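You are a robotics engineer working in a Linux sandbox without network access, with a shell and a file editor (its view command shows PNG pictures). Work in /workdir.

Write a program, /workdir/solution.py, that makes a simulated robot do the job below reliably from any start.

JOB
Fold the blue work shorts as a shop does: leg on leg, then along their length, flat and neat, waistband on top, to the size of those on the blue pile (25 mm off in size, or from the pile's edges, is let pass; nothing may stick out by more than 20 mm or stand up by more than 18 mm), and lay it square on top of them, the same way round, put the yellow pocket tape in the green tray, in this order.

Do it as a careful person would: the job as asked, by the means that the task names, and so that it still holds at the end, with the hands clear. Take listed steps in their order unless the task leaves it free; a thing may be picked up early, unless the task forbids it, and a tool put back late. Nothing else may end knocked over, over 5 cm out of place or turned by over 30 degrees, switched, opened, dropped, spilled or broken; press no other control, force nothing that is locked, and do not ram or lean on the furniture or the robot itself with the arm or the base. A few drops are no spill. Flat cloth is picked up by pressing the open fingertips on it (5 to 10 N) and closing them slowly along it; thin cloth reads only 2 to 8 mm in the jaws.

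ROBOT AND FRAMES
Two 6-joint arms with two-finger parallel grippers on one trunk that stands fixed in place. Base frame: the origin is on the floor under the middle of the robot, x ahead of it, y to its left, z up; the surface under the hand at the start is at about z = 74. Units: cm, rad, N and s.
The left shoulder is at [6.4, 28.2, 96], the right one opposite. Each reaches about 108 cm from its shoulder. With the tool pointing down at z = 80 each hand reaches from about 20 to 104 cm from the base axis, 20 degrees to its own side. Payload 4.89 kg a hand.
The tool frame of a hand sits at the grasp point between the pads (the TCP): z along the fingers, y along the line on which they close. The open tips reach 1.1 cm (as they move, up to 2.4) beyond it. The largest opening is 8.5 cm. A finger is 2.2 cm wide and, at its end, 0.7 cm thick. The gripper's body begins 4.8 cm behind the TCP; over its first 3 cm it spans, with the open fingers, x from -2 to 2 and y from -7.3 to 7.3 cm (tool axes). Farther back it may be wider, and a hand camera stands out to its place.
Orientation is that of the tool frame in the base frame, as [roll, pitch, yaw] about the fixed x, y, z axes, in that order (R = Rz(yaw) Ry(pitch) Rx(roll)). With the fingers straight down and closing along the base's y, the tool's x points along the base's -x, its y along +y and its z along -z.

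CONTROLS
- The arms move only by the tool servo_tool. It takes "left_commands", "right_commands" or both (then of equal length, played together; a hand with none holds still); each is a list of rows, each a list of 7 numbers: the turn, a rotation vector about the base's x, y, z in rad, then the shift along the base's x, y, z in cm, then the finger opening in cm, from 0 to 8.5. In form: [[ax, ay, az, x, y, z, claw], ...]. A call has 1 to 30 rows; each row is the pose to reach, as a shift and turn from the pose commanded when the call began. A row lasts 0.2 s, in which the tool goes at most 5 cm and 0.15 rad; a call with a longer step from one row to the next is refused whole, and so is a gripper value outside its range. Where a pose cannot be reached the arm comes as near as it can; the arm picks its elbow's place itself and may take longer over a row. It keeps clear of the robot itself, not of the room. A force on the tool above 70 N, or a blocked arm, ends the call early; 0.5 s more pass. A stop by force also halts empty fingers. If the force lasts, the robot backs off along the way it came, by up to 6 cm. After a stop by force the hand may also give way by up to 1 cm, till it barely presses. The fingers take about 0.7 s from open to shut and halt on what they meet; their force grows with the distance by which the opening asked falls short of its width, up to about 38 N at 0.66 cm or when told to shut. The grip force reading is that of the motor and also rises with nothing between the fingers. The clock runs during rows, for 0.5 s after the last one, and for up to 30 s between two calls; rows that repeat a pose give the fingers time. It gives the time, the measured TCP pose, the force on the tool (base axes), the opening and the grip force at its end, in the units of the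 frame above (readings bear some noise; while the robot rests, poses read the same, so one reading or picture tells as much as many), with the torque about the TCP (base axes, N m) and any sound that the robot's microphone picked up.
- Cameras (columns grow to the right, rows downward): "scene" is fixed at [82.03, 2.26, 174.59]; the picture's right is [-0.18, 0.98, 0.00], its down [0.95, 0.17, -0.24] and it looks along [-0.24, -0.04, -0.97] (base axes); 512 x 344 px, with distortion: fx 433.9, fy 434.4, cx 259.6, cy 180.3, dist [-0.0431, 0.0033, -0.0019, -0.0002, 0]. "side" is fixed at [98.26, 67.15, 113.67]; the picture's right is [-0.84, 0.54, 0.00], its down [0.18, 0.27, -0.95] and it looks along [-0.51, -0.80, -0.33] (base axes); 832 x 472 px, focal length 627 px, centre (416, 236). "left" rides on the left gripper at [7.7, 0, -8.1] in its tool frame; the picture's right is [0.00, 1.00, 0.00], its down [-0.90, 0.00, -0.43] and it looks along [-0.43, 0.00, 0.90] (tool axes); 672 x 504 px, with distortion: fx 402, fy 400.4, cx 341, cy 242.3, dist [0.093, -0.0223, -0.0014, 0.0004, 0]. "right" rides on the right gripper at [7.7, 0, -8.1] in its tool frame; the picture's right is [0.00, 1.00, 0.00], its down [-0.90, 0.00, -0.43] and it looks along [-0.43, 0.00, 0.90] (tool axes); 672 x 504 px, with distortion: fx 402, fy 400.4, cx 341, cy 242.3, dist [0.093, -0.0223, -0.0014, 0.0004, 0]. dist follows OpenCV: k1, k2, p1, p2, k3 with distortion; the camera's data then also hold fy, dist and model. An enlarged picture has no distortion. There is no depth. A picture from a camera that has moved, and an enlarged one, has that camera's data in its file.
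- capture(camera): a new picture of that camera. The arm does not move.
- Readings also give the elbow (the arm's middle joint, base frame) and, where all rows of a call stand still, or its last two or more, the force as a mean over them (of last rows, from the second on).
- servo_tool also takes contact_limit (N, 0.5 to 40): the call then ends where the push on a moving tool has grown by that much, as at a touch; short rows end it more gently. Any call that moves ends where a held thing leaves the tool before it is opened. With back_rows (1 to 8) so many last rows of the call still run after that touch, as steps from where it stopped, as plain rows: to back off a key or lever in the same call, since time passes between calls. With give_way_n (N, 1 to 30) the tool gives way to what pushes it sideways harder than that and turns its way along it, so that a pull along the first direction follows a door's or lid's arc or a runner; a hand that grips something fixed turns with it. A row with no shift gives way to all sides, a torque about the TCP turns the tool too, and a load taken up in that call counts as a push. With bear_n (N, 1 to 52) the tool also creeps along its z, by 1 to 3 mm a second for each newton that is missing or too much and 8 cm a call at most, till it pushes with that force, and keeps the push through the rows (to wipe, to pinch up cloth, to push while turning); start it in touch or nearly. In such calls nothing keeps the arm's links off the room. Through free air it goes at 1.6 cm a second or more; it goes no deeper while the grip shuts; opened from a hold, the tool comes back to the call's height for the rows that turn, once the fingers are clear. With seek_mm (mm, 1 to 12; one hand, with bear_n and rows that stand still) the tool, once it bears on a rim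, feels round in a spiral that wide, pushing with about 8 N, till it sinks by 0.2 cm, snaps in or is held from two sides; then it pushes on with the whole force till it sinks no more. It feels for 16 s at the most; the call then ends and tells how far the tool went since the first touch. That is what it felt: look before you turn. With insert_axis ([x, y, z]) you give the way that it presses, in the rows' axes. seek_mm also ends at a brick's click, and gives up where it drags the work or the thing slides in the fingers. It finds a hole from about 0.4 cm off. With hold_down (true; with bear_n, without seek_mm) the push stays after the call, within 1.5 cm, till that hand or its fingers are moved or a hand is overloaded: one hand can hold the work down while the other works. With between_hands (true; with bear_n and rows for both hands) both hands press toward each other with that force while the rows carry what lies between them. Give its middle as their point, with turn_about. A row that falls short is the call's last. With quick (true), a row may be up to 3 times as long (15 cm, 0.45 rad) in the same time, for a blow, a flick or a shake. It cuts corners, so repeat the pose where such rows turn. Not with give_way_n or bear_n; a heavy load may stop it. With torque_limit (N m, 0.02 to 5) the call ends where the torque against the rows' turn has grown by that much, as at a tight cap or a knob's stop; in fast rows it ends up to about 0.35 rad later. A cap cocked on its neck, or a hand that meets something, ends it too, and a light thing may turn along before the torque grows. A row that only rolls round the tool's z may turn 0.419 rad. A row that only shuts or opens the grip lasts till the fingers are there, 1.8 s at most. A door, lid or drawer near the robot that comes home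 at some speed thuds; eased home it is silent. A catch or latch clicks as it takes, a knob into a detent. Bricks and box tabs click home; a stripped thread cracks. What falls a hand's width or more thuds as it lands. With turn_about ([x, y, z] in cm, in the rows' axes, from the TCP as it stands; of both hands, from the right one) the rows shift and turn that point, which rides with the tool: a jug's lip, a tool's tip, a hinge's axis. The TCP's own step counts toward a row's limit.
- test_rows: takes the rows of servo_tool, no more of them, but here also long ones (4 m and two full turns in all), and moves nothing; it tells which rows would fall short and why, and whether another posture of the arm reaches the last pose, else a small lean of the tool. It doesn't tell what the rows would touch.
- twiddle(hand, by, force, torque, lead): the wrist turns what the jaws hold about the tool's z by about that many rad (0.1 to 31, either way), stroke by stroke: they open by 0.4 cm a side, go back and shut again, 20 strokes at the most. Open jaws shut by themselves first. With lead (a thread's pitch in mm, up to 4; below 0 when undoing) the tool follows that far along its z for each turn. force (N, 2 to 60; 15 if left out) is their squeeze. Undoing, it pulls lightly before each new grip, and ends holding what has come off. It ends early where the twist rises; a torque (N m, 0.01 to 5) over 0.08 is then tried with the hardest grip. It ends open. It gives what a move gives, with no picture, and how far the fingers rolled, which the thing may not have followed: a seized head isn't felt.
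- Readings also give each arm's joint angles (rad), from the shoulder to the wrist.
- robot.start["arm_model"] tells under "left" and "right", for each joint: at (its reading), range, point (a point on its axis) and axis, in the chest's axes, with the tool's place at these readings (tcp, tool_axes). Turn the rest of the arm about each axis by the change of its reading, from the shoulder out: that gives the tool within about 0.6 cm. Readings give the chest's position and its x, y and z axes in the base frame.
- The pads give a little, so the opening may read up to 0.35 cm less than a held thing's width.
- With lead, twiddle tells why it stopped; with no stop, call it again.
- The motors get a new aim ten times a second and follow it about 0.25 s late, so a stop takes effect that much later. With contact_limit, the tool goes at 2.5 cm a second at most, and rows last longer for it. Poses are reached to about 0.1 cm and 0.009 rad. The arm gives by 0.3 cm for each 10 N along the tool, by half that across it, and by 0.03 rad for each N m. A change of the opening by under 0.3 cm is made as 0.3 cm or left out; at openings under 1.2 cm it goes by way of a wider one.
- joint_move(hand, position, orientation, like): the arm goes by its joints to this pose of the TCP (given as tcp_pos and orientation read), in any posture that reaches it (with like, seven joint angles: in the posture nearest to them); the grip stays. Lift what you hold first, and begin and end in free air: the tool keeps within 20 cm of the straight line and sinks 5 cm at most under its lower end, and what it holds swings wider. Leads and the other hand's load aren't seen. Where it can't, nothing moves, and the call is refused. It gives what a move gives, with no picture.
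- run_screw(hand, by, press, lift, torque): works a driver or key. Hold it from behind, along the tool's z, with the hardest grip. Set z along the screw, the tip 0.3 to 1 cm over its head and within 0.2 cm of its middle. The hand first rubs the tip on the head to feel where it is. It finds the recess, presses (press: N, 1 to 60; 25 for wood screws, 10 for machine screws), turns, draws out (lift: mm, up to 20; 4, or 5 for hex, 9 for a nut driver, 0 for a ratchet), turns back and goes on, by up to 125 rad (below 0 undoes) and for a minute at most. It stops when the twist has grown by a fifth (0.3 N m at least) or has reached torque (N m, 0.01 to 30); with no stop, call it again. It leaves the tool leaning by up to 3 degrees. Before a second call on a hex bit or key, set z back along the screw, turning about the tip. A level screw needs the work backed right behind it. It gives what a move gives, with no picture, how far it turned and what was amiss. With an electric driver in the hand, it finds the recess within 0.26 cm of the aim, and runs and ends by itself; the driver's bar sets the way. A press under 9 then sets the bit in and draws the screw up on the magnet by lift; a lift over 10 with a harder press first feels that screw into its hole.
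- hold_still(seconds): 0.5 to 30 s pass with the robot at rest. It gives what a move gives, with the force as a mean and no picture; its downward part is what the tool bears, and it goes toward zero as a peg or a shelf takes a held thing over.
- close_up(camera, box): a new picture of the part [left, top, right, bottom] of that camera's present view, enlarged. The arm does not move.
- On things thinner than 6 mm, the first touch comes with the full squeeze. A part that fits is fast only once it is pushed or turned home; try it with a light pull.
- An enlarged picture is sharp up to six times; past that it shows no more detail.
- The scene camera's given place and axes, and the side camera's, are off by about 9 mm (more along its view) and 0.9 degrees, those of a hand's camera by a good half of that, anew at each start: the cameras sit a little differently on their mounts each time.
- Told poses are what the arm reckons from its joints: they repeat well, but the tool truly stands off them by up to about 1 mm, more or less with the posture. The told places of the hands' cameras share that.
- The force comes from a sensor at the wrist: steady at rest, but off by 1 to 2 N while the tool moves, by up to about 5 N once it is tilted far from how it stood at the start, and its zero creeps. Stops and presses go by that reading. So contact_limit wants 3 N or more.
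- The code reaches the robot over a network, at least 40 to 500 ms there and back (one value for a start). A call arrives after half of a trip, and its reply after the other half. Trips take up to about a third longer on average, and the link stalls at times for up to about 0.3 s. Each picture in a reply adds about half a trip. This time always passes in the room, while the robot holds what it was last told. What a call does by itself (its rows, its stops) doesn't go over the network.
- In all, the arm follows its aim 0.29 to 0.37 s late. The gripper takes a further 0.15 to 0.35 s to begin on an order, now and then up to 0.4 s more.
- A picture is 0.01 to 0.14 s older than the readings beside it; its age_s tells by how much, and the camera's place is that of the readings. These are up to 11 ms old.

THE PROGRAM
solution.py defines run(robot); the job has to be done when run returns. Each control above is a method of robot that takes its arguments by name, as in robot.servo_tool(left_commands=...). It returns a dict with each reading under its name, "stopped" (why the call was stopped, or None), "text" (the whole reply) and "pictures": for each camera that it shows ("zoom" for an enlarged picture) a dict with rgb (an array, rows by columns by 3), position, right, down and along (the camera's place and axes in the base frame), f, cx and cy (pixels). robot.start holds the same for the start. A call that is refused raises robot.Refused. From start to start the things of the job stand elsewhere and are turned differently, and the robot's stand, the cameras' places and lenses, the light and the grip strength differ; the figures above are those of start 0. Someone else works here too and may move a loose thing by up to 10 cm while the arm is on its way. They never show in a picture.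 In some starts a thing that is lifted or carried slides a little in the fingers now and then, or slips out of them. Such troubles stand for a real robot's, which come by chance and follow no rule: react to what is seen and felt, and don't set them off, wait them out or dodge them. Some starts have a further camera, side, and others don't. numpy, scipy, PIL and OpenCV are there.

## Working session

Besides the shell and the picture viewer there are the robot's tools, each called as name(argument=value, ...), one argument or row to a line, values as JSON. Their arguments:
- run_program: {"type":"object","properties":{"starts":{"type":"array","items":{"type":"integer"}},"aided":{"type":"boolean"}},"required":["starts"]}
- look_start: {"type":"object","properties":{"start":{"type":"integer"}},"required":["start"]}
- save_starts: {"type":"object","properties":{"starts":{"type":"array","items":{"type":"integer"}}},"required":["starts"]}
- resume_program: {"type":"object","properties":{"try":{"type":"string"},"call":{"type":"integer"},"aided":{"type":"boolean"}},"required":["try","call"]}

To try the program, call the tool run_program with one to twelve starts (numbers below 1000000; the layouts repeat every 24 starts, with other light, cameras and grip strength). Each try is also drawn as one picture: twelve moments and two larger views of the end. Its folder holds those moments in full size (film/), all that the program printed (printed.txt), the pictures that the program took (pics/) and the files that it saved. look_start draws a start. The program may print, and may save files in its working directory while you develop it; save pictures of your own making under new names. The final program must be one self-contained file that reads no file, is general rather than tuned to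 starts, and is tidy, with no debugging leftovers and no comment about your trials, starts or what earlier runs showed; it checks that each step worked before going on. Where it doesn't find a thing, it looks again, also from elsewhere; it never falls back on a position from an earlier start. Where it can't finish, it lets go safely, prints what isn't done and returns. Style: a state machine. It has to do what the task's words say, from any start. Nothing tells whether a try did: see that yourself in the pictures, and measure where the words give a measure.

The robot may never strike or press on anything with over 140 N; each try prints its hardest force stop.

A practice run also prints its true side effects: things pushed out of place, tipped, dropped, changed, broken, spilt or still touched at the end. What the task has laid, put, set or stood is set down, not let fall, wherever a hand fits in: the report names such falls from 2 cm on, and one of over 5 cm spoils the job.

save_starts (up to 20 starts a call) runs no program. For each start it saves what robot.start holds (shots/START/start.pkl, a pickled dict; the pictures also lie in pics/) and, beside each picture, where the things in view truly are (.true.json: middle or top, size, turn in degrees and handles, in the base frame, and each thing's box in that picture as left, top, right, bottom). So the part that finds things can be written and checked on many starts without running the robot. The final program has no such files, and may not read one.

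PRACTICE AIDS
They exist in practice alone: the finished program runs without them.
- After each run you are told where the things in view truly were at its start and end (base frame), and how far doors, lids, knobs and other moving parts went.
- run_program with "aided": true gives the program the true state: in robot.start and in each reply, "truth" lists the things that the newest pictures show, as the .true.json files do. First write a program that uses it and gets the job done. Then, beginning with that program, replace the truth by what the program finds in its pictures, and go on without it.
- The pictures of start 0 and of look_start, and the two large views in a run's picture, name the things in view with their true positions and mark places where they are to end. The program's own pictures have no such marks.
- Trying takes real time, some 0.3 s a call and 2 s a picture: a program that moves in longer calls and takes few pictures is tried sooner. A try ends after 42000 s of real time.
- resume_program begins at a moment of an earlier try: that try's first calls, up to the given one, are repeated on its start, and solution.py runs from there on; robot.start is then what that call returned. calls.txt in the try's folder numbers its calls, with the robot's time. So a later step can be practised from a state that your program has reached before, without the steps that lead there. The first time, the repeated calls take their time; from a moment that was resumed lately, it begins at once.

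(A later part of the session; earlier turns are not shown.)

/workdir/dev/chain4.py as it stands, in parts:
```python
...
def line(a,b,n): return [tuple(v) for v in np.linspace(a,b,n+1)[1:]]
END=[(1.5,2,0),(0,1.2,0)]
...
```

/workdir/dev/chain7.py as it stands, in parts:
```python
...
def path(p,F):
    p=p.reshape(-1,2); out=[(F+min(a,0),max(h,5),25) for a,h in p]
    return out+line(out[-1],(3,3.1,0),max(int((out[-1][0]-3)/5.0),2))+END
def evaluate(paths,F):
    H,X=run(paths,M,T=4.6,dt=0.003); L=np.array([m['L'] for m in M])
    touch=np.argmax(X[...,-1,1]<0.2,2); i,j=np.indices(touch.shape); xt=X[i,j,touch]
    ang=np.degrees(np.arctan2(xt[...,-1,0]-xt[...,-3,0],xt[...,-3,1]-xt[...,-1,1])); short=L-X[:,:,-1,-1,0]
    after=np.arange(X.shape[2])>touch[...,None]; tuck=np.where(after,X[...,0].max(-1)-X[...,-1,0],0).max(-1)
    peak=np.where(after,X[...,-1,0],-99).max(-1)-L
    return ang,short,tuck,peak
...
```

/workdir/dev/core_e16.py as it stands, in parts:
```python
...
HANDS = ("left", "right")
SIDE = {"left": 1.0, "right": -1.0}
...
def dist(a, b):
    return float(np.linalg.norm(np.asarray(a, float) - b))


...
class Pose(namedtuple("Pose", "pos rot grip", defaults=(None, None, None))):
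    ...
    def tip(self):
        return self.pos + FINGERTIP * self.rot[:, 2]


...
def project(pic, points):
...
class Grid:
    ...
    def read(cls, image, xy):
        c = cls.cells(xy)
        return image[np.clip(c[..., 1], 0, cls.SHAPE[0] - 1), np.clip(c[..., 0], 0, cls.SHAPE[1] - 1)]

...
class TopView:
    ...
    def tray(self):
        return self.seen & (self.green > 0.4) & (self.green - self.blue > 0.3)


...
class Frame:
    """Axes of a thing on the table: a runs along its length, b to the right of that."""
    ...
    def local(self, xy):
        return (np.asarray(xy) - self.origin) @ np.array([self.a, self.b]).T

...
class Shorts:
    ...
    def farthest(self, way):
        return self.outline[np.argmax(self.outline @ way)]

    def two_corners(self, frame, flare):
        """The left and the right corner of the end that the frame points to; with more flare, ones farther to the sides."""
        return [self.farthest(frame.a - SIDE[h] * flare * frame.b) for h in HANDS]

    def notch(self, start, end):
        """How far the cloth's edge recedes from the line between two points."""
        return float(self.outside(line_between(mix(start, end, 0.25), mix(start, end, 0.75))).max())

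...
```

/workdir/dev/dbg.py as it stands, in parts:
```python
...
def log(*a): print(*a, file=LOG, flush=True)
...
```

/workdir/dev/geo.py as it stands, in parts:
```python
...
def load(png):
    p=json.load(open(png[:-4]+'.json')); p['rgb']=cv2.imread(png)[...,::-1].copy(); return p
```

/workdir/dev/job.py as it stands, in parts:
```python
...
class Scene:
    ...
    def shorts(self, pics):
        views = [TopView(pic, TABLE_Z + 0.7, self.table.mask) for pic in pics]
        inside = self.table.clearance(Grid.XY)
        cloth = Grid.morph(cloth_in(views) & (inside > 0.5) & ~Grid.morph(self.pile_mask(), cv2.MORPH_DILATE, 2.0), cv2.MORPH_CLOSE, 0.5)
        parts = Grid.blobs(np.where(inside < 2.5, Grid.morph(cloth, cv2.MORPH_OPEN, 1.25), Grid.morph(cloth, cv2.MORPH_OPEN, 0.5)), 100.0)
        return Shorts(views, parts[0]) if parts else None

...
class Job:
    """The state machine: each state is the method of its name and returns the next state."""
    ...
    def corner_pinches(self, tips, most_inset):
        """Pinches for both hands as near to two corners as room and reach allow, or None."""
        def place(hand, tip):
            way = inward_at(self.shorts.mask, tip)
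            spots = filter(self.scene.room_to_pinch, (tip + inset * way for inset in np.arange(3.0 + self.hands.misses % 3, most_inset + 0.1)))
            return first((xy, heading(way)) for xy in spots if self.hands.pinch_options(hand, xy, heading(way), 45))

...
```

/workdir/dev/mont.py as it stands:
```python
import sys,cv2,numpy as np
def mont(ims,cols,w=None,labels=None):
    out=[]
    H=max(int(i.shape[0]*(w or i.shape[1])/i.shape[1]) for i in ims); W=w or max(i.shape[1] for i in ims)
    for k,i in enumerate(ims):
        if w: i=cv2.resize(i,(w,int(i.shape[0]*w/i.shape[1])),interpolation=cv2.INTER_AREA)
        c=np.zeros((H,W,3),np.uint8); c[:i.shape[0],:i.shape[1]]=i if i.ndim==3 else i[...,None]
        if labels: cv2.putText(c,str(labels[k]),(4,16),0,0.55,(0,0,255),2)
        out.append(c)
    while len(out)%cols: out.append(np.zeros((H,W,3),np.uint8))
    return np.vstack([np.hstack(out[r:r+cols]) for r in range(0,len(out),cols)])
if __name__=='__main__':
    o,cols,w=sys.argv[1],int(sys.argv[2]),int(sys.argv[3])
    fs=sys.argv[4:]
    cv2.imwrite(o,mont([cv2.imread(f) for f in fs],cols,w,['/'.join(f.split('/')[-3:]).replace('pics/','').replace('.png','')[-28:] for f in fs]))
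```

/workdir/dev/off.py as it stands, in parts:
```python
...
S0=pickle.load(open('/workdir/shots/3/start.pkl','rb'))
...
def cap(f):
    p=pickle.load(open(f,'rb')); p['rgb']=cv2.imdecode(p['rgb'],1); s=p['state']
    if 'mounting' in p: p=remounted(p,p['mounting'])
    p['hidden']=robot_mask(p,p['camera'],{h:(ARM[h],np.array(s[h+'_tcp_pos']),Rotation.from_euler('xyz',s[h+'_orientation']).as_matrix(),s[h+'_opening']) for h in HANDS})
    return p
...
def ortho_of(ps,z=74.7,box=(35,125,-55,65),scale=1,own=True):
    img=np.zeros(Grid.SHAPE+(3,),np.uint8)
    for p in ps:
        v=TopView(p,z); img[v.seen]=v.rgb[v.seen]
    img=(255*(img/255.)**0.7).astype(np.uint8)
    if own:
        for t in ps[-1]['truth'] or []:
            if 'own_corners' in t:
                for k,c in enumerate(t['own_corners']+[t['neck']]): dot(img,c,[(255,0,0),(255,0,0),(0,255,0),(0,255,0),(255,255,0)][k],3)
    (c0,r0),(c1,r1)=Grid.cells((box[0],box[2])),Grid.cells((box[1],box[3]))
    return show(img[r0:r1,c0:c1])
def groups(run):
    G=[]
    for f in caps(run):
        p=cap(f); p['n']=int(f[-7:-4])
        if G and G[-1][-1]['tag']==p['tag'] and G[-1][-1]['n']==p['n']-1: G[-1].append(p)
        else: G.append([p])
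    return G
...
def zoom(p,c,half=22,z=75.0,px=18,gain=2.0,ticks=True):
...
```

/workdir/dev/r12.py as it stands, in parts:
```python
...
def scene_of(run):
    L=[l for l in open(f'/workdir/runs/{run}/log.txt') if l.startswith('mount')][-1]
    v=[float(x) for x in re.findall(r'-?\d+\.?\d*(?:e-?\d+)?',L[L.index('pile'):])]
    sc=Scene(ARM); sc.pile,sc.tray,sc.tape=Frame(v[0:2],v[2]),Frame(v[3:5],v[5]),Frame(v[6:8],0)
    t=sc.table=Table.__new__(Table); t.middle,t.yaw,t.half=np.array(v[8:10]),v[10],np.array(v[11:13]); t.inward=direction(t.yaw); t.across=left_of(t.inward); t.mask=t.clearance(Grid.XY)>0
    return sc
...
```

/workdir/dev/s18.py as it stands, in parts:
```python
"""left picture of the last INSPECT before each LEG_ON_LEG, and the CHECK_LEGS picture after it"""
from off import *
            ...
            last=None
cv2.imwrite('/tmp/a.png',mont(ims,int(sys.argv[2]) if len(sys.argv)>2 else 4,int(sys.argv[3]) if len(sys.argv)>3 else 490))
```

```bash
cd /workdir/dev; cat > chain11.py <<'EOF'
import chain7
from chain7 import *
chain7.M=[dict(wn=wn,c=c,damp=d,drag=dr,mu=0.7,L=L,curl=-20) for L in (32,37,41,44) for (wn,c,d,dr) in ((7,3,1.6,.015),(10,3,3,0),(14,4.5,.2,.015),(9,4,1.6,0.002))]
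def oldp(F):
    p=[(F+a,h,25) for a,h in ((-28.5,50.5),(-19,50.5),(-9.5,50.5),(0,50.5),(-5,43.5),(-10,32.5),(-15,21.5))]
    return p+line(p[-1],(3,3.1,0),7)+END
A=np.array([(-1.5,52),(-8.3,52),(-19,51.5),(-24.5,51.5),(-13.2,52),(-4,48),(0,48.5),(-4,43),(-3.3,31),(-1.5,19.5)])
B=np.array([(-1.5,53),(-8.5,53),(-19,53),(-24.5,53),(-13,53),(-4,50),(0,49.5),(-4,44),(-4,32),(-4,20)])
C=np.array([(-24.5,53),(-13,53),(-4,50),(0,49.5),(-4,44),(-4,32),(-4,20)])
for name,p,F in (('old',oldp(42.5),42.5),('A',path(A,40),40),('B',path(B,40),40),('B30',path(B,30),30),('C',path(C,40),40)):
    print(name,*[v[0] for v in evaluate([p],F)],sep='\n  ')
EOF
OMP_NUM_THREADS=1 python chain11.py
```

```text
old
  [  7.   19.4  -3.9  -6.   40.4  41.6  25.5  19.8  20.   21.4  90.3  27.3 -10.7 -18.3  52.3   8.5]
  [0.3 0.3 0.3 0.3 0.2 0.2 0.3 0.2 0.2 0.2 0.2 0.2 8.2 8.2 0.2 0.2]
  [0.  0.  0.  0.  0.  0.  0.  0.  0.  0.  0.  0.  4.2 5.7 0.  2.3]
  [ 6.8  8.9  7.7  7.7  8.  10.1  9.7  9.9  7.8  9.   8.2 11.  -0.4 -0.6 11.5  8.1]
A
  [ -9.9   4.8 -22.9 -48.3  20.9  26.1  90.1  87.5  24.9  22.1  36.8  43.4   8.8  -8.1  49.5  24.6]
  [0.2 0.3 5.1 0.3 0.2 0.2 0.3 0.2 0.2 0.2 0.2 0.2 8.2 8.2 0.2 0.2]
  [ 7.1  0.  14.6 11.4  0.   0.   0.   0.   0.   0.2  0.   0.   4.   4.   0.   0.7]
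  [ 6.8 11.  -2.9  3.2  9.4 11.9 11.  10.8  8.1 11.  14.7 13.2  2.1  3.3 15.4 13.9]
B
  [-14.2  89.  -51.6 -39.   14.6  90.8  60.   51.6  19.   18.9  80.2  30.7  10.4   9.9  41.7  21.7]
  [0.3 0.3 9.3 0.3 0.2 0.2 0.3 0.2 0.2 0.2 0.2 0.2 8.2 8.2 0.2 0.2]
  [ 5.8  0.  14.7 11.5  0.   0.   0.   0.   0.   0.   0.   0.   4.   4.   0.   0. ]
  [ 4.9  9.9 -8.4  1.2  8.7 10.7  9.6  9.7  9.  10.2 11.6 12.5  4.   5.  14.5 12.4]
B30
  [-15.2  89.7 -51.6 -39.   14.6  90.8  60.   51.6  19.   18.9  80.2  30.7  10.4   9.9  41.7  21.7]
  [ 6.2  0.3 19.1 12.2  1.3  0.2  0.3  0.3  2.2  0.5  0.2  0.2  8.2  8.2  0.2  0.2]
  [ 5.8  0.  15.2 12.1  0.   0.   0.   0.   0.   0.   0.   0.   4.   4.   0.   0. ]
  [ -5.1  -0.  -18.4 -12.2  -1.3   0.7  -0.2  -0.2  -1.    0.2   1.6   2.5  -6.   -5.    4.5   2.4]
C
  [-20.9  -7.6 -52.1 -31.3  10.4  16.9  85.4  51.2  17.7  15.6  50.1  37.3   2.1  -0.5  18.8   8.4]
  [0.3 0.3 5.4 0.3 0.2 0.2 0.3 0.2 0.2 0.2 0.2 0.2 8.2 8.2 0.2 0.2]
  [ 7.8  2.9 13.5  9.8  0.   0.   0.   0.   0.   1.6  0.   0.   4.   4.   0.4  3. ]
  [ 4.2  8.9 -5.4  4.3  6.7  8.8  7.9  8.2  5.6 10.2  9.2  8.5  1.6  2.3 11.1  7.5]
```

```bash
cd /workdir/dev; cat > s20.py <<'EOF'
"""hem corners in INSPECT / CHECK_LEGS pictures"""
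from off import *
ims=[]
for r in sys.argv[1].split(','):
    r=r.replace('_','_start'); G=groups(r); G=[g for g in G if g[0]['tag'] in ('INSPECT','CHECK_LEGS')]
    for i,g in enumerate(G):
        if not (g[0]['tag']=='CHECK_LEGS' or (i+1<len(G) and G[i+1][0]['tag']=='CHECK_LEGS')): continue
        t=[t for p in g for t in p['truth'] or [] if 'own_corners' in t]
        if not t: continue
        for k in ((0,1) if g[0]['tag']=='INSPECT' else (0,)):
            c=np.array(t[-1]['own_corners'][k]); best=None
            for p in g:
                if p['camera'] not in HANDS: continue
                u,d=project(p,c); m=min(u[0],u[1],672-u[0],504-u[1])
                if best is None or m>best[0]: best=(m,p,u)
            m,p,u=best; im=cv2.getRectSubPix(p['rgb'],(110,110),(float(u[0]),float(u[1]))); im=cv2.resize((255*(im/255.)**0.6).astype(np.uint8)[...,::-1],(270,270),interpolation=cv2.INTER_CUBIC)
            cv2.putText(im,'%s %s%d z%.1f'%(r[9:],g[0]['tag'][0],g[0]['n'],c[2]),(4,16),0,0.5,(0,0,255),1); ims.append(im)
cv2.imwrite('/tmp/a.png',mont(ims,6,270))
EOF
python s20.py 017_96,017_99,017_107,017_109,018_98,018_125,018_102
```

```text
(no output)
```

View /tmp/a.png

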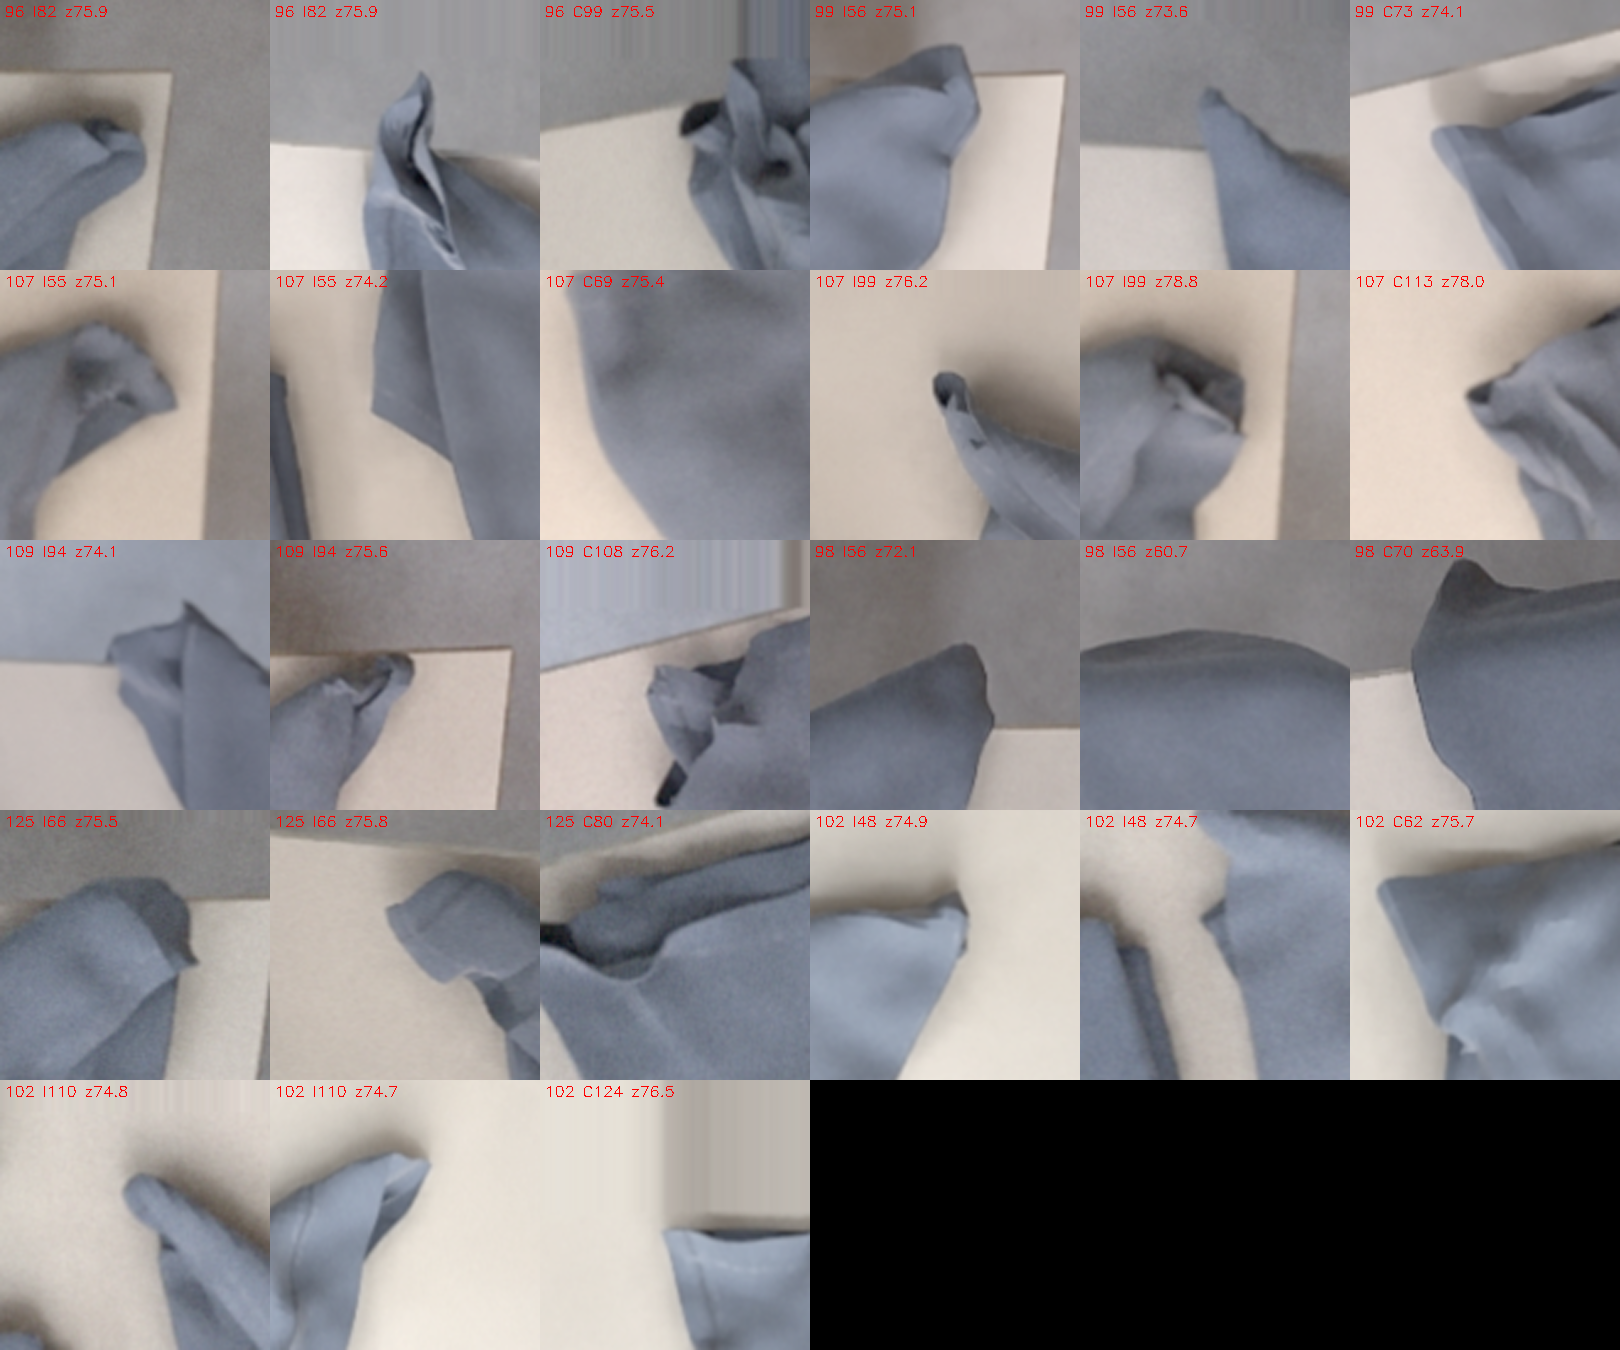

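```bash
cd /workdir/dev; cat r12.py | head -30; cat > s21.py <<'EOF'
"""all lays: cache of (pics, lay, truth) for regrip studies"""
from r12 import *
import job
def lays(runs):
    out=[]
    num=lambda s:np.array([float(v) for v in re.findall(r'-?\d+\.?\d*',s)])
    for run in runs:
        try: sc=scene_of(run)
        except Exception as e: continue
        txt=open(f'/workdir/runs/{run}/log.txt').read().split('== '); k=0
        for i,blk in enumerate(txt):
            if not (blk.startswith('SPREAD') and i+1<len(txt) and txt[i+1].startswith('INSPECT')): continue
            C=re.findall(r'#(\d+) rows (\d+) .*? t ([\d.]+) .*?L (\[.*?\]).*?R (\[.*?\])',blk); ns=re.findall(r'#(\d+) capture',txt[i+1])
            m=re.search(r"lay \(array\((\[.*?\])\), (?:np.float64\()?(-?[\d.]+)\)?, \[array\((\[.*?\])\), array\((\[.*?\])\)",txt[i+1])
            if not m or len(ns)<2: continue
            k+=1; ps=[cap(f'/workdir/runs/{run}/cap{int(n):03d}.pkl') for n in ns[-2:]]
            t=[t for p in ps for t in p['truth'] or [] if 'own_corners' in t]
            if not t: continue
            out.append(dict(run=run,k=k,n=int(ns[-2]),pics=ps,frame=Frame(num(m[1]),float(m[2])),ends=[num(m[3]),num(m[4])],truth=t[-1],scene=sc,prev=txt[i-1].split('\n')[0]))
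    return out
if __name__=='__main__':
    import os
    runs=sorted(os.path.basename(f) for r in sys.argv[1].split(',') for f in glob.glob(f'/workdir/runs/{r}*'))
    D=lays(runs); pickle.dump(D,open('/tmp/lays.pkl','wb')); print(len(D),[(d['run'],d['k'],d['prev']) for d in D if d['k']==1])
EOF
python s21.py 013,014,015,016,017,018
```

```text
from off import *
import importlib.util
exec(open('/workdir/dev/job.py').read())
import ast
def scene_of(run):
    L=[l for l in open(f'/workdir/runs/{run}/log.txt') if l.startswith('mount')][-1]
    v=[float(x) for x in re.findall(r'-?\d+\.?\d*(?:e-?\d+)?',L[L.index('pile'):])]
    sc=Scene(ARM); sc.pile,sc.tray,sc.tape=Frame(v[0:2],v[2]),Frame(v[3:5],v[5]),Frame(v[6:8],0)
    t=sc.table=Table.__new__(Table); t.middle,t.yaw,t.half=np.array(v[8:10]),v[10],np.array(v[11:13]); t.inward=direction(t.yaw); t.across=left_of(t.inward); t.mask=t.clearance(Grid.XY)>0
    return sc
if __name__=='__main__':
  ims=[]
  for r in sys.argv[1].split(','):
    sc=scene_of(r)
    for g in groups(r):
        if g[0]['tag']!='TAKE_TAIL': continue
        sh=sc.shorts(g[:1]); c=(76,12); im=zoom(g[:1],c,(22,26),74.7,9,2.5)
        px=lambda p:(int((c[1]+26-p[1])*9),int((c[0]+22-p[0])*9))
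        for tip,way,ang in corners(sh.mask,3.0): cv2.circle(im,px(tip),7,(255,0,255),1); cv2.putText(im,'%d'%ang,px(tip-3*way),0,0.5,(255,0,255),1)
        cv2.polylines(im,[np.array([px(p) for p in Grid.outline(sh.mask)])],True,(0,255,0),1)
        cv2.putText(im,r,(30,im.shape[0]-8),0,0.5,(0,255,255),1); ims.append(im)
  cv2.imwrite('/tmp/a.png',mont(ims,4,468))Traceback (most recent call last):
  File "/workdir/dev/s21.py", line 3, in <module>
    import job
  File "/workdir/dev/job.py", line 116, in <module>
    Pinch = namedtuple("Pinch", "cost yaw pose")
            ^^^^^^^^^^
NameError: name 'namedtuple' is not defined
```

```bash
cd /workdir/dev; sed -i '/^import job/d' s21.py; python s21.py 013,014,015,016,017,018; cat > s22.py <<'EOF'
from r12 import *
D=pickle.load(open('/tmp/lays.pkl','rb')); ims=[]
sel=eval('lambda d:'+sys.argv[1])
for d in filter(sel,D):
    sc=d['scene']; sh=sc.shorts(d['pics']); f=d['frame']
    if not sh: continue
    c=f.place((19,0)); S=4.6; im=zoom(d['pics'],c,(31,40),74.7,S,2.5,False); px=lambda p:(int((c[1]+40-p[1])*S),int((c[0]+31-p[0])*S))
    for e in d['ends']: cv2.drawMarker(im,px(e),(255,255,255),1,10)
    for h in HANDS: cv2.circle(im,px(sh.farthest(-SIDE[h]*f.b)),8,(255,0,255),1)
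    l,r=sh.two_corners(f,0.8); cv2.line(im,px(l),px(r),(255,255,0),1)
    cv2.putText(im,'%s k%d sp%.0f n%.1f far%.0f n%.1f'%(d['run'].replace('start',''),d['k'],dist(*d['ends']),sh.notch(*d['ends']),dist(l,r),sh.notch(l,r)),(3,im.shape[0]-6),0,0.5,(0,0,0),3)
    cv2.putText(im,'%s k%d sp%.0f n%.1f far%.0f n%.1f'%(d['run'].replace('start',''),d['k'],dist(*d['ends']),sh.notch(*d['ends']),dist(l,r),sh.notch(l,r)),(3,im.shape[0]-6),0,0.5,(0,255,255),1); ims.append(im)
print(len(ims)); cv2.imwrite('/tmp/a.png',mont(ims,5,368))
EOF
python s22.py "d['k']==1 and d['run']>'015'"
```

```text
114 [('015_start48', 1, 'TAKE_TAIL'), ('015_start50', 1, 'TAKE_TAIL'), ('015_start55', 1, 'TAKE_TAIL'), ('015_start59', 1, 'TAKE_TAIL'), ('015_start61', 1, 'TAKE_TAIL'), ('015_start73', 1, 'TAKE_TAIL'), ('016_start27', 1, 'TAKE_TAIL'), ('016_start33', 1, 'TAKE_TAIL'), ('016_start40', 1, 'TAKE_TAIL'), ('016_start45', 1, 'TAKE_TAIL'), ('016_start72', 1, 'TAKE_TAIL'), ('016_start79', 1, 'TAKE_TAIL'), ('017_start101', 1, 'TAKE_TAIL'), ('017_start107', 1, 'TAKE_TAIL'), ('017_start109', 1, 'TAKE_TAIL'), ('017_start96', 1, 'TAKE_TAIL'), ('017_start99', 1, 'TAKE_TAIL'), ('018_start102', 1, 'TAKE_TAIL'), ('018_start103', 1, 'TAKE_TAIL'), ('018_start110', 1, 'TAKE_TAIL'), ('018_start125', 1, 'TAKE_TAIL'), ('018_start128', 1, 'TAKE_TAIL'), ('018_start98', 1, 'TAKE_TAIL')]
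23
```

View /tmp/a.png

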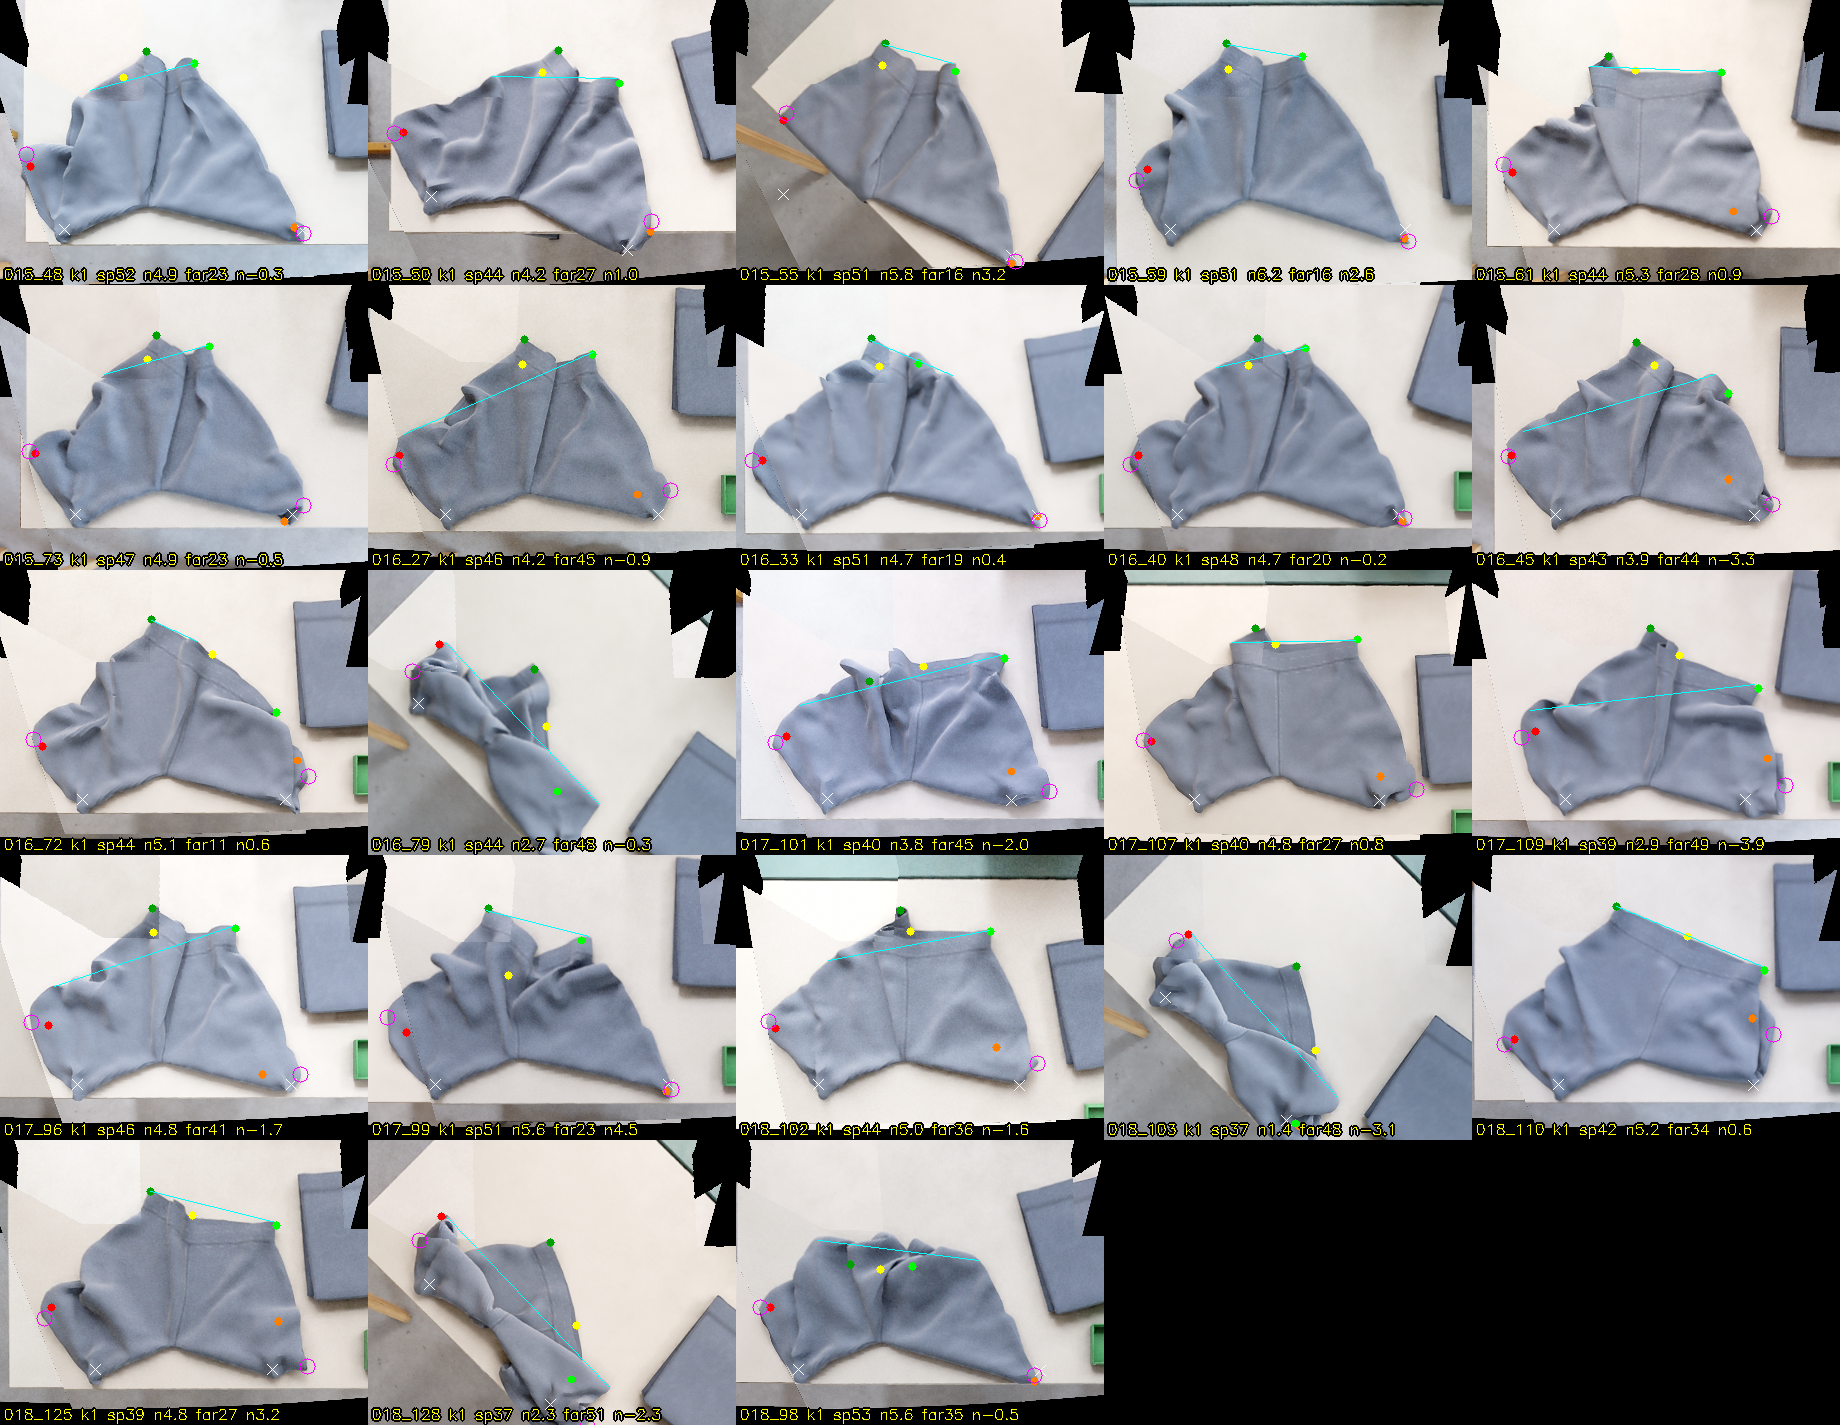

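```bash
cd /workdir/dev; cat > s23.py <<'EOF'
from r12 import *
D=pickle.load(open('/tmp/lays.pkl','rb'))
class R:
    start=S0; Refused=ValueError
J=Job(R())
for d in D:
    if d['run']<'015': continue
    sc=J.scene=d['scene']; sc.tape=Frame(sc.tray.origin,0); sh=J.shorts=sc.shorts(d['pics']); f=d['frame']
    if not sh or sh.area<900: continue
    t=d['truth']; P=f.local(np.array(t['own_corners'])[:,:2]); kind=''.join(n for n,p in zip('hhww',P) if p[0]<18)
    out=[sh.farthest(-SIDE[h]*f.b) for h in HANDS]; pin=J.corner_pinches(out,10.0)
    H=np.array(t['own_corners'])[:2,:2]
    print(d['run'][:4]+d['run'][9:],d['k'],'%-4s'%kind,'span %.0f notch %4.1f area %.0f'%(dist(*d['ends']),sh.notch(*d['ends']),sh.area),'outer->H',[round(np.linalg.norm(H-o,axis=1).min()) for o in out],pin and [round(np.linalg.norm(H-pin[h].pose.tip[:2],axis=1).min()) for h in HANDS])
EOF
python s23.py
```

```text
015_48 1 hh   span 52 notch  4.9 area 1480 outer->H [3, 2] [2, 1]
015_48 2 hh   span 61 notch  7.8 area 1678 outer->H [1, 3] [2, 2]
015_48 3 hh   span 59 notch  6.2 area 1676 outer->H [3, 5] [5, 6]
015_48 4 hh   span 56 notch  5.4 area 1621 outer->H [3, 4] [1, 3]
015_48 5 hh   span 58 notch  6.2 area 1607 outer->H [1, 2] [3, 1]
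015_48 6 hh   span 54 notch  5.4 area 1558 outer->H [1, 3] [3, 2]
015_48 7 hh   span 58 notch  5.7 area 1583 outer->H [3, 3] [2, 4]
015_48 8 hh   span 59 notch  5.0 area 1525 outer->H [2, 2] [2, 3]
015_50 1 hh   span 44 notch  4.2 area 1449 outer->H [2, 2] [1, 4]
015_50 2 hh   span 58 notch  4.3 area 1536 outer->H [2, 3] [2, 6]
015_50 3 hw   span 38 notch  2.0 area 956 outer->H [3, 26] [2, 24]
015_50 5 hww  span 57 notch  3.3 area 1216 outer->H [9, 33] [8, 31]
015_50 6 hw   span 52 notch  3.0 area 1133 outer->H [7, 18] [8, 16]
015_55 1 hh   span 51 notch  5.8 area 1242 outer->H [2, 1] [4, 3]
015_59 1 hh   span 51 notch  6.2 area 1513 outer->H [4, 1] [2, 2]
015_59 2 hh   span 65 notch  6.2 area 1629 outer->H [4, 1] [4, 2]
015_59 3 hh   span 54 notch  7.1 area 1649 outer->H [3, 1] [2, 3]
015_59 4 hh   span 58 notch  4.3 area 1699 outer->H [3, 2] [3, 3]
015_59 5 hh   span 55 notch  6.9 area 1706 outer->H [2, 3] [2, 1]
015_59 6 h    span 55 notch  3.2 area 1325 outer->H [2, 14] [2, 13]
015_59 7 hh   span 58 notch  5.8 area 1600 outer->H [2, 4] [1, 1]
015_59 8 hh   span 61 notch  4.7 area 1634 outer->H [2, 4] [2, 1]
015_59 9 hh   span 63 notch  5.1 area 1582 outer->H [2, 3] [3, 1]
015_59 10 hh   span 63 notch  5.8 area 1603 outer->H [1, 3] [3, 0]
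015_61 1 hh   span 44 notch  5.3 area 1502 outer->H [3, 8] [1, 5]
015_61 2 hh   span 57 notch  4.6 area 1634 outer->H [1, 5] [2, 5]
015_61 3 hh   span 63 notch  7.5 area 1661 outer->H [2, 0] [3, 3]
015_61 4 hh   span 54 notch  5.7 area 1595 outer->H [3, 2] [2, 3]
015_61 5 hh   span 58 notch  7.3 area 1623 outer->H [2, 2] [2, 4]
015_61 6 hh   span 56 notch  6.0 area 1598 outer->H [1, 6] [2, 6]
015_61 7 hh   span 60 notch  5.4 area 1660 outer->H [1, 4] [4, 1]
015_61 8 hh   span 53 notch  6.6 area 1617 outer->H [2, 1] [1, 3]
015_73 1 hh   span 47 notch  4.9 area 1490 outer->H [1, 5] [2, 4]
015_73 2 hh   span 62 notch  4.3 area 1621 outer->H [1, 5] [3, 4]
015_73 3 hh   span 66 notch  6.0 area 1686 outer->H [3, 3] [3, 4]
015_73 4 hh   span 55 notch  6.0 area 1609 outer->H [4, 3] [4, 1]
015_73 5 hh   span 58 notch  4.0 area 1601 outer->H [4, 1] [4, 3]
015_73 6 hh   span 50 notch  4.0 area 1498 outer->H [3, 4] [2, 4]
015_73 7 hh   span 63 notch  4.7 area 1623 outer->H [2, 3] [3, 5]
016_27 1 hh   span 46 notch  4.2 area 1509 outer->H [2, 7] [2, 4]
016_27 2 hh   span 54 notch  7.6 area 1601 outer->H [3, 7] [3, 4]
016_27 3 hh   span 54 notch  6.9 area 1582 outer->H [1, 9] [3, 6]
016_27 4 hh   span 54 notch  5.4 area 1472 outer->H [1, 7] [3, 4]
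016_27 5 hh   span 54 notch  3.9 area 1476 outer->H [1, 6] [4, 3]
016_27 6 hh   span 54 notch  5.4 area 1432 outer->H [2, 1] [5, 3]
016_33 1 hh   span 51 notch  4.7 area 1531 outer->H [2, 1] [1, 2]
016_33 2 hh   span 54 notch  8.4 area 1534 outer->H [8, 2] [7, 2]
016_33 3 hh   span 55 notch  3.6 area 1496 outer->H [1, 1] [2, 2]
016_33 4 hhw  span 54 notch  4.3 area 1145 outer->H [13, 2] [11, 2]
016_33 5 hw   span 55 notch  3.1 area 1191 outer->H [30, 2] [28, 1]
016_33 6 hhww span 47 notch -2.0 area 1102 outer->H [1, 10] [2, 9]
016_40 1 hh   span 48 notch  4.7 area 1484 outer->H [3, 1] [2, 3]
016_40 2 hh   span 55 notch 10.3 area 1811 outer->H [7, 0] [7, 3]
016_40 3 hh   span 54 notch 12.8 area 1660 outer->H [0, 1] [3, 2]
016_40 4 hh   span 55 notch 11.0 area 1643 outer->H [5, 1] [8, 2]
016_45 1 hh   span 43 notch  3.9 area 1428 outer->H [1, 11] [2, 8]
016_45 2 hh   span 55 notch  2.5 area 1522 outer->H [2, 9] [3, 7]
016_45 3 hh   span 55 notch  3.5 area 1450 outer->H [1, 6] [2, 4]
016_45 4 hh   span 55 notch  2.8 area 1388 outer->H [1, 11] [2, 10]
016_45 5 hhw  span 55 notch  0.8 area 1248 outer->H [2, 6] [2, 5]
016_45 6 hhww span 44 notch  3.9 area 990 outer->H [1, 3] [3, 4]
016_45 7 hh   span 51 notch  3.2 area 1347 outer->H [1, 7] [2, 7]
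016_72 1 hh   span 44 notch  5.1 area 1489 outer->H [3, 4] [2, 3]
016_72 2 hh   span 54 notch  5.7 area 1405 outer->H [2, 1] [2, 3]
016_72 3 hhw  span 54 notch  5.0 area 1300 outer->H [2, 2] [2, 2]
016_72 4 hhw  span 55 notch  4.4 area 1289 outer->H [2, 2] [2, 2]
016_72 5 hhw  span 55 notch  3.4 area 1274 outer->H [2, 3] [2, 1]
016_72 6 hh   span 54 notch  7.2 area 1546 outer->H [8, 2] [7, 2]
016_79 2 hh   span 52 notch  2.1 area 985 outer->H [6, 0] [4, 3]
016_79 3 hww  span 55 notch -1.6 area 955 outer->H [26, 1] [25, 3]
016_79 4 hh   span 54 notch -0.5 area 1238 outer->H [2, 0] [2, 3]
017_101 1 hh   span 40 notch  3.8 area 1456 outer->H [3, 9] [1, 6]
017_101 2 hw   span 57 notch  0.3 area 1446 outer->H [3, 41] [1, 39]
017_101 3 hh   span 58 notch 11.1 area 1734 outer->H [4, 1] [1, 3]
017_101 4 hhw  span 35 notch -2.0 area 1177 outer->H [2, 11] [1, 10]
017_101 5 hw   span 46 notch -3.3 area 1337 outer->H [1, 43] [3, 40]
017_107 1 hh   span 40 notch  4.8 area 1536 outer->H [2, 8] [1, 5]
017_107 2 hh   span 57 notch  4.2 area 1514 outer->H [2, 2] [1, 2]
017_107 3 hh   span 58 notch  7.4 area 1647 outer->H [4, 1] [2, 2]
017_107 4 hh   span 58 notch  5.5 area 1674 outer->H [3, 1] [0, 2]
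017_109 1 hh   span 39 notch  2.9 area 1533 outer->H [3, 7] [1, 6]
017_109 2 hw   span 56 notch -2.2 area 1434 outer->H [4, 44] [1, 43]
017_109 3 hh   span 58 notch  6.3 area 1537 outer->H [4, 1] [1, 3]
017_109 4 hh   span 58 notch  4.3 area 1623 outer->H [2, 4] [4, 4]
017_109 5 hh   span 58 notch  8.3 area 1703 outer->H [1, 2] [2, 3]
017_109 6 hh   span 58 notch 11.0 area 1698 outer->H [1, 2] [4, 4]
017_96 1 hh   span 46 notch  4.8 area 1508 outer->H [4, 8] [1, 5]
017_96 2 hww  span 47 notch -0.8 area 1528 outer->H [3, 46] [3, 44]
017_96 3 hh   span 58 notch 10.0 area 1649 outer->H [2, 1] [1, 3]
017_96 4 hh   span 58 notch  9.6 area 1726 outer->H [1, 4] [2, 4]
017_99 1 hh   span 51 notch  5.6 area 1478 outer->H [5, 1] [3, 3]
017_99 2 hh   span 58 notch  8.3 area 1737 outer->H [2, 3] [1, 5]
018_102 1 hh   span 44 notch  5.0 area 1460 outer->H [2, 10] [2, 7]
018_102 2 hh   span 57 notch  3.9 area 1568 outer->H [1, 1] [2, 3]
018_102 3 hh   span 58 notch 11.7 area 1593 outer->H [1, 1] [2, 3]
018_102 4 hh   span 58 notch  8.0 area 1580 outer->H [2, 1] [2, 2]
018_102 5 hh   span 58 notch  9.1 area 1625 outer->H [2, 1] [2, 2]
018_102 6 hww  span 47 notch -0.6 area 972 outer->H [23, 10] [22, 9]
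018_103 1 hhw  span 37 notch  1.4 area 955 outer->H [3, 8] [4, 5]
018_110 1 hh   span 42 notch  5.2 area 1567 outer->H [3, 6] [1, 4]
018_125 1 hh   span 39 notch  4.8 area 1546 outer->H [3, 12] [2, 9]
018_125 2 ww   span 30 notch -2.9 area 1549 outer->H [11, 7] [10, 7]
018_125 3 hh   span 58 notch  6.7 area 1671 outer->H [3, 1] [1, 3]
018_128 1 hhw  span 37 notch  2.3 area 952 outer->H [7, 6] [7, 5]
018_128 4 hhww span 48 notch  1.9 area 900 outer->H [4, 2] [3, 1]
018_128 5 hhww span 57 notch -2.2 area 999 outer->H [4, 2] [3, 4]
018_98 1 hh   span 53 notch  5.6 area 1254 outer->H [2, 1] [1, 4]
018_98 2 hh   span 58 notch  4.9 area 1592 outer->H [6, 4] [7, 5]
```

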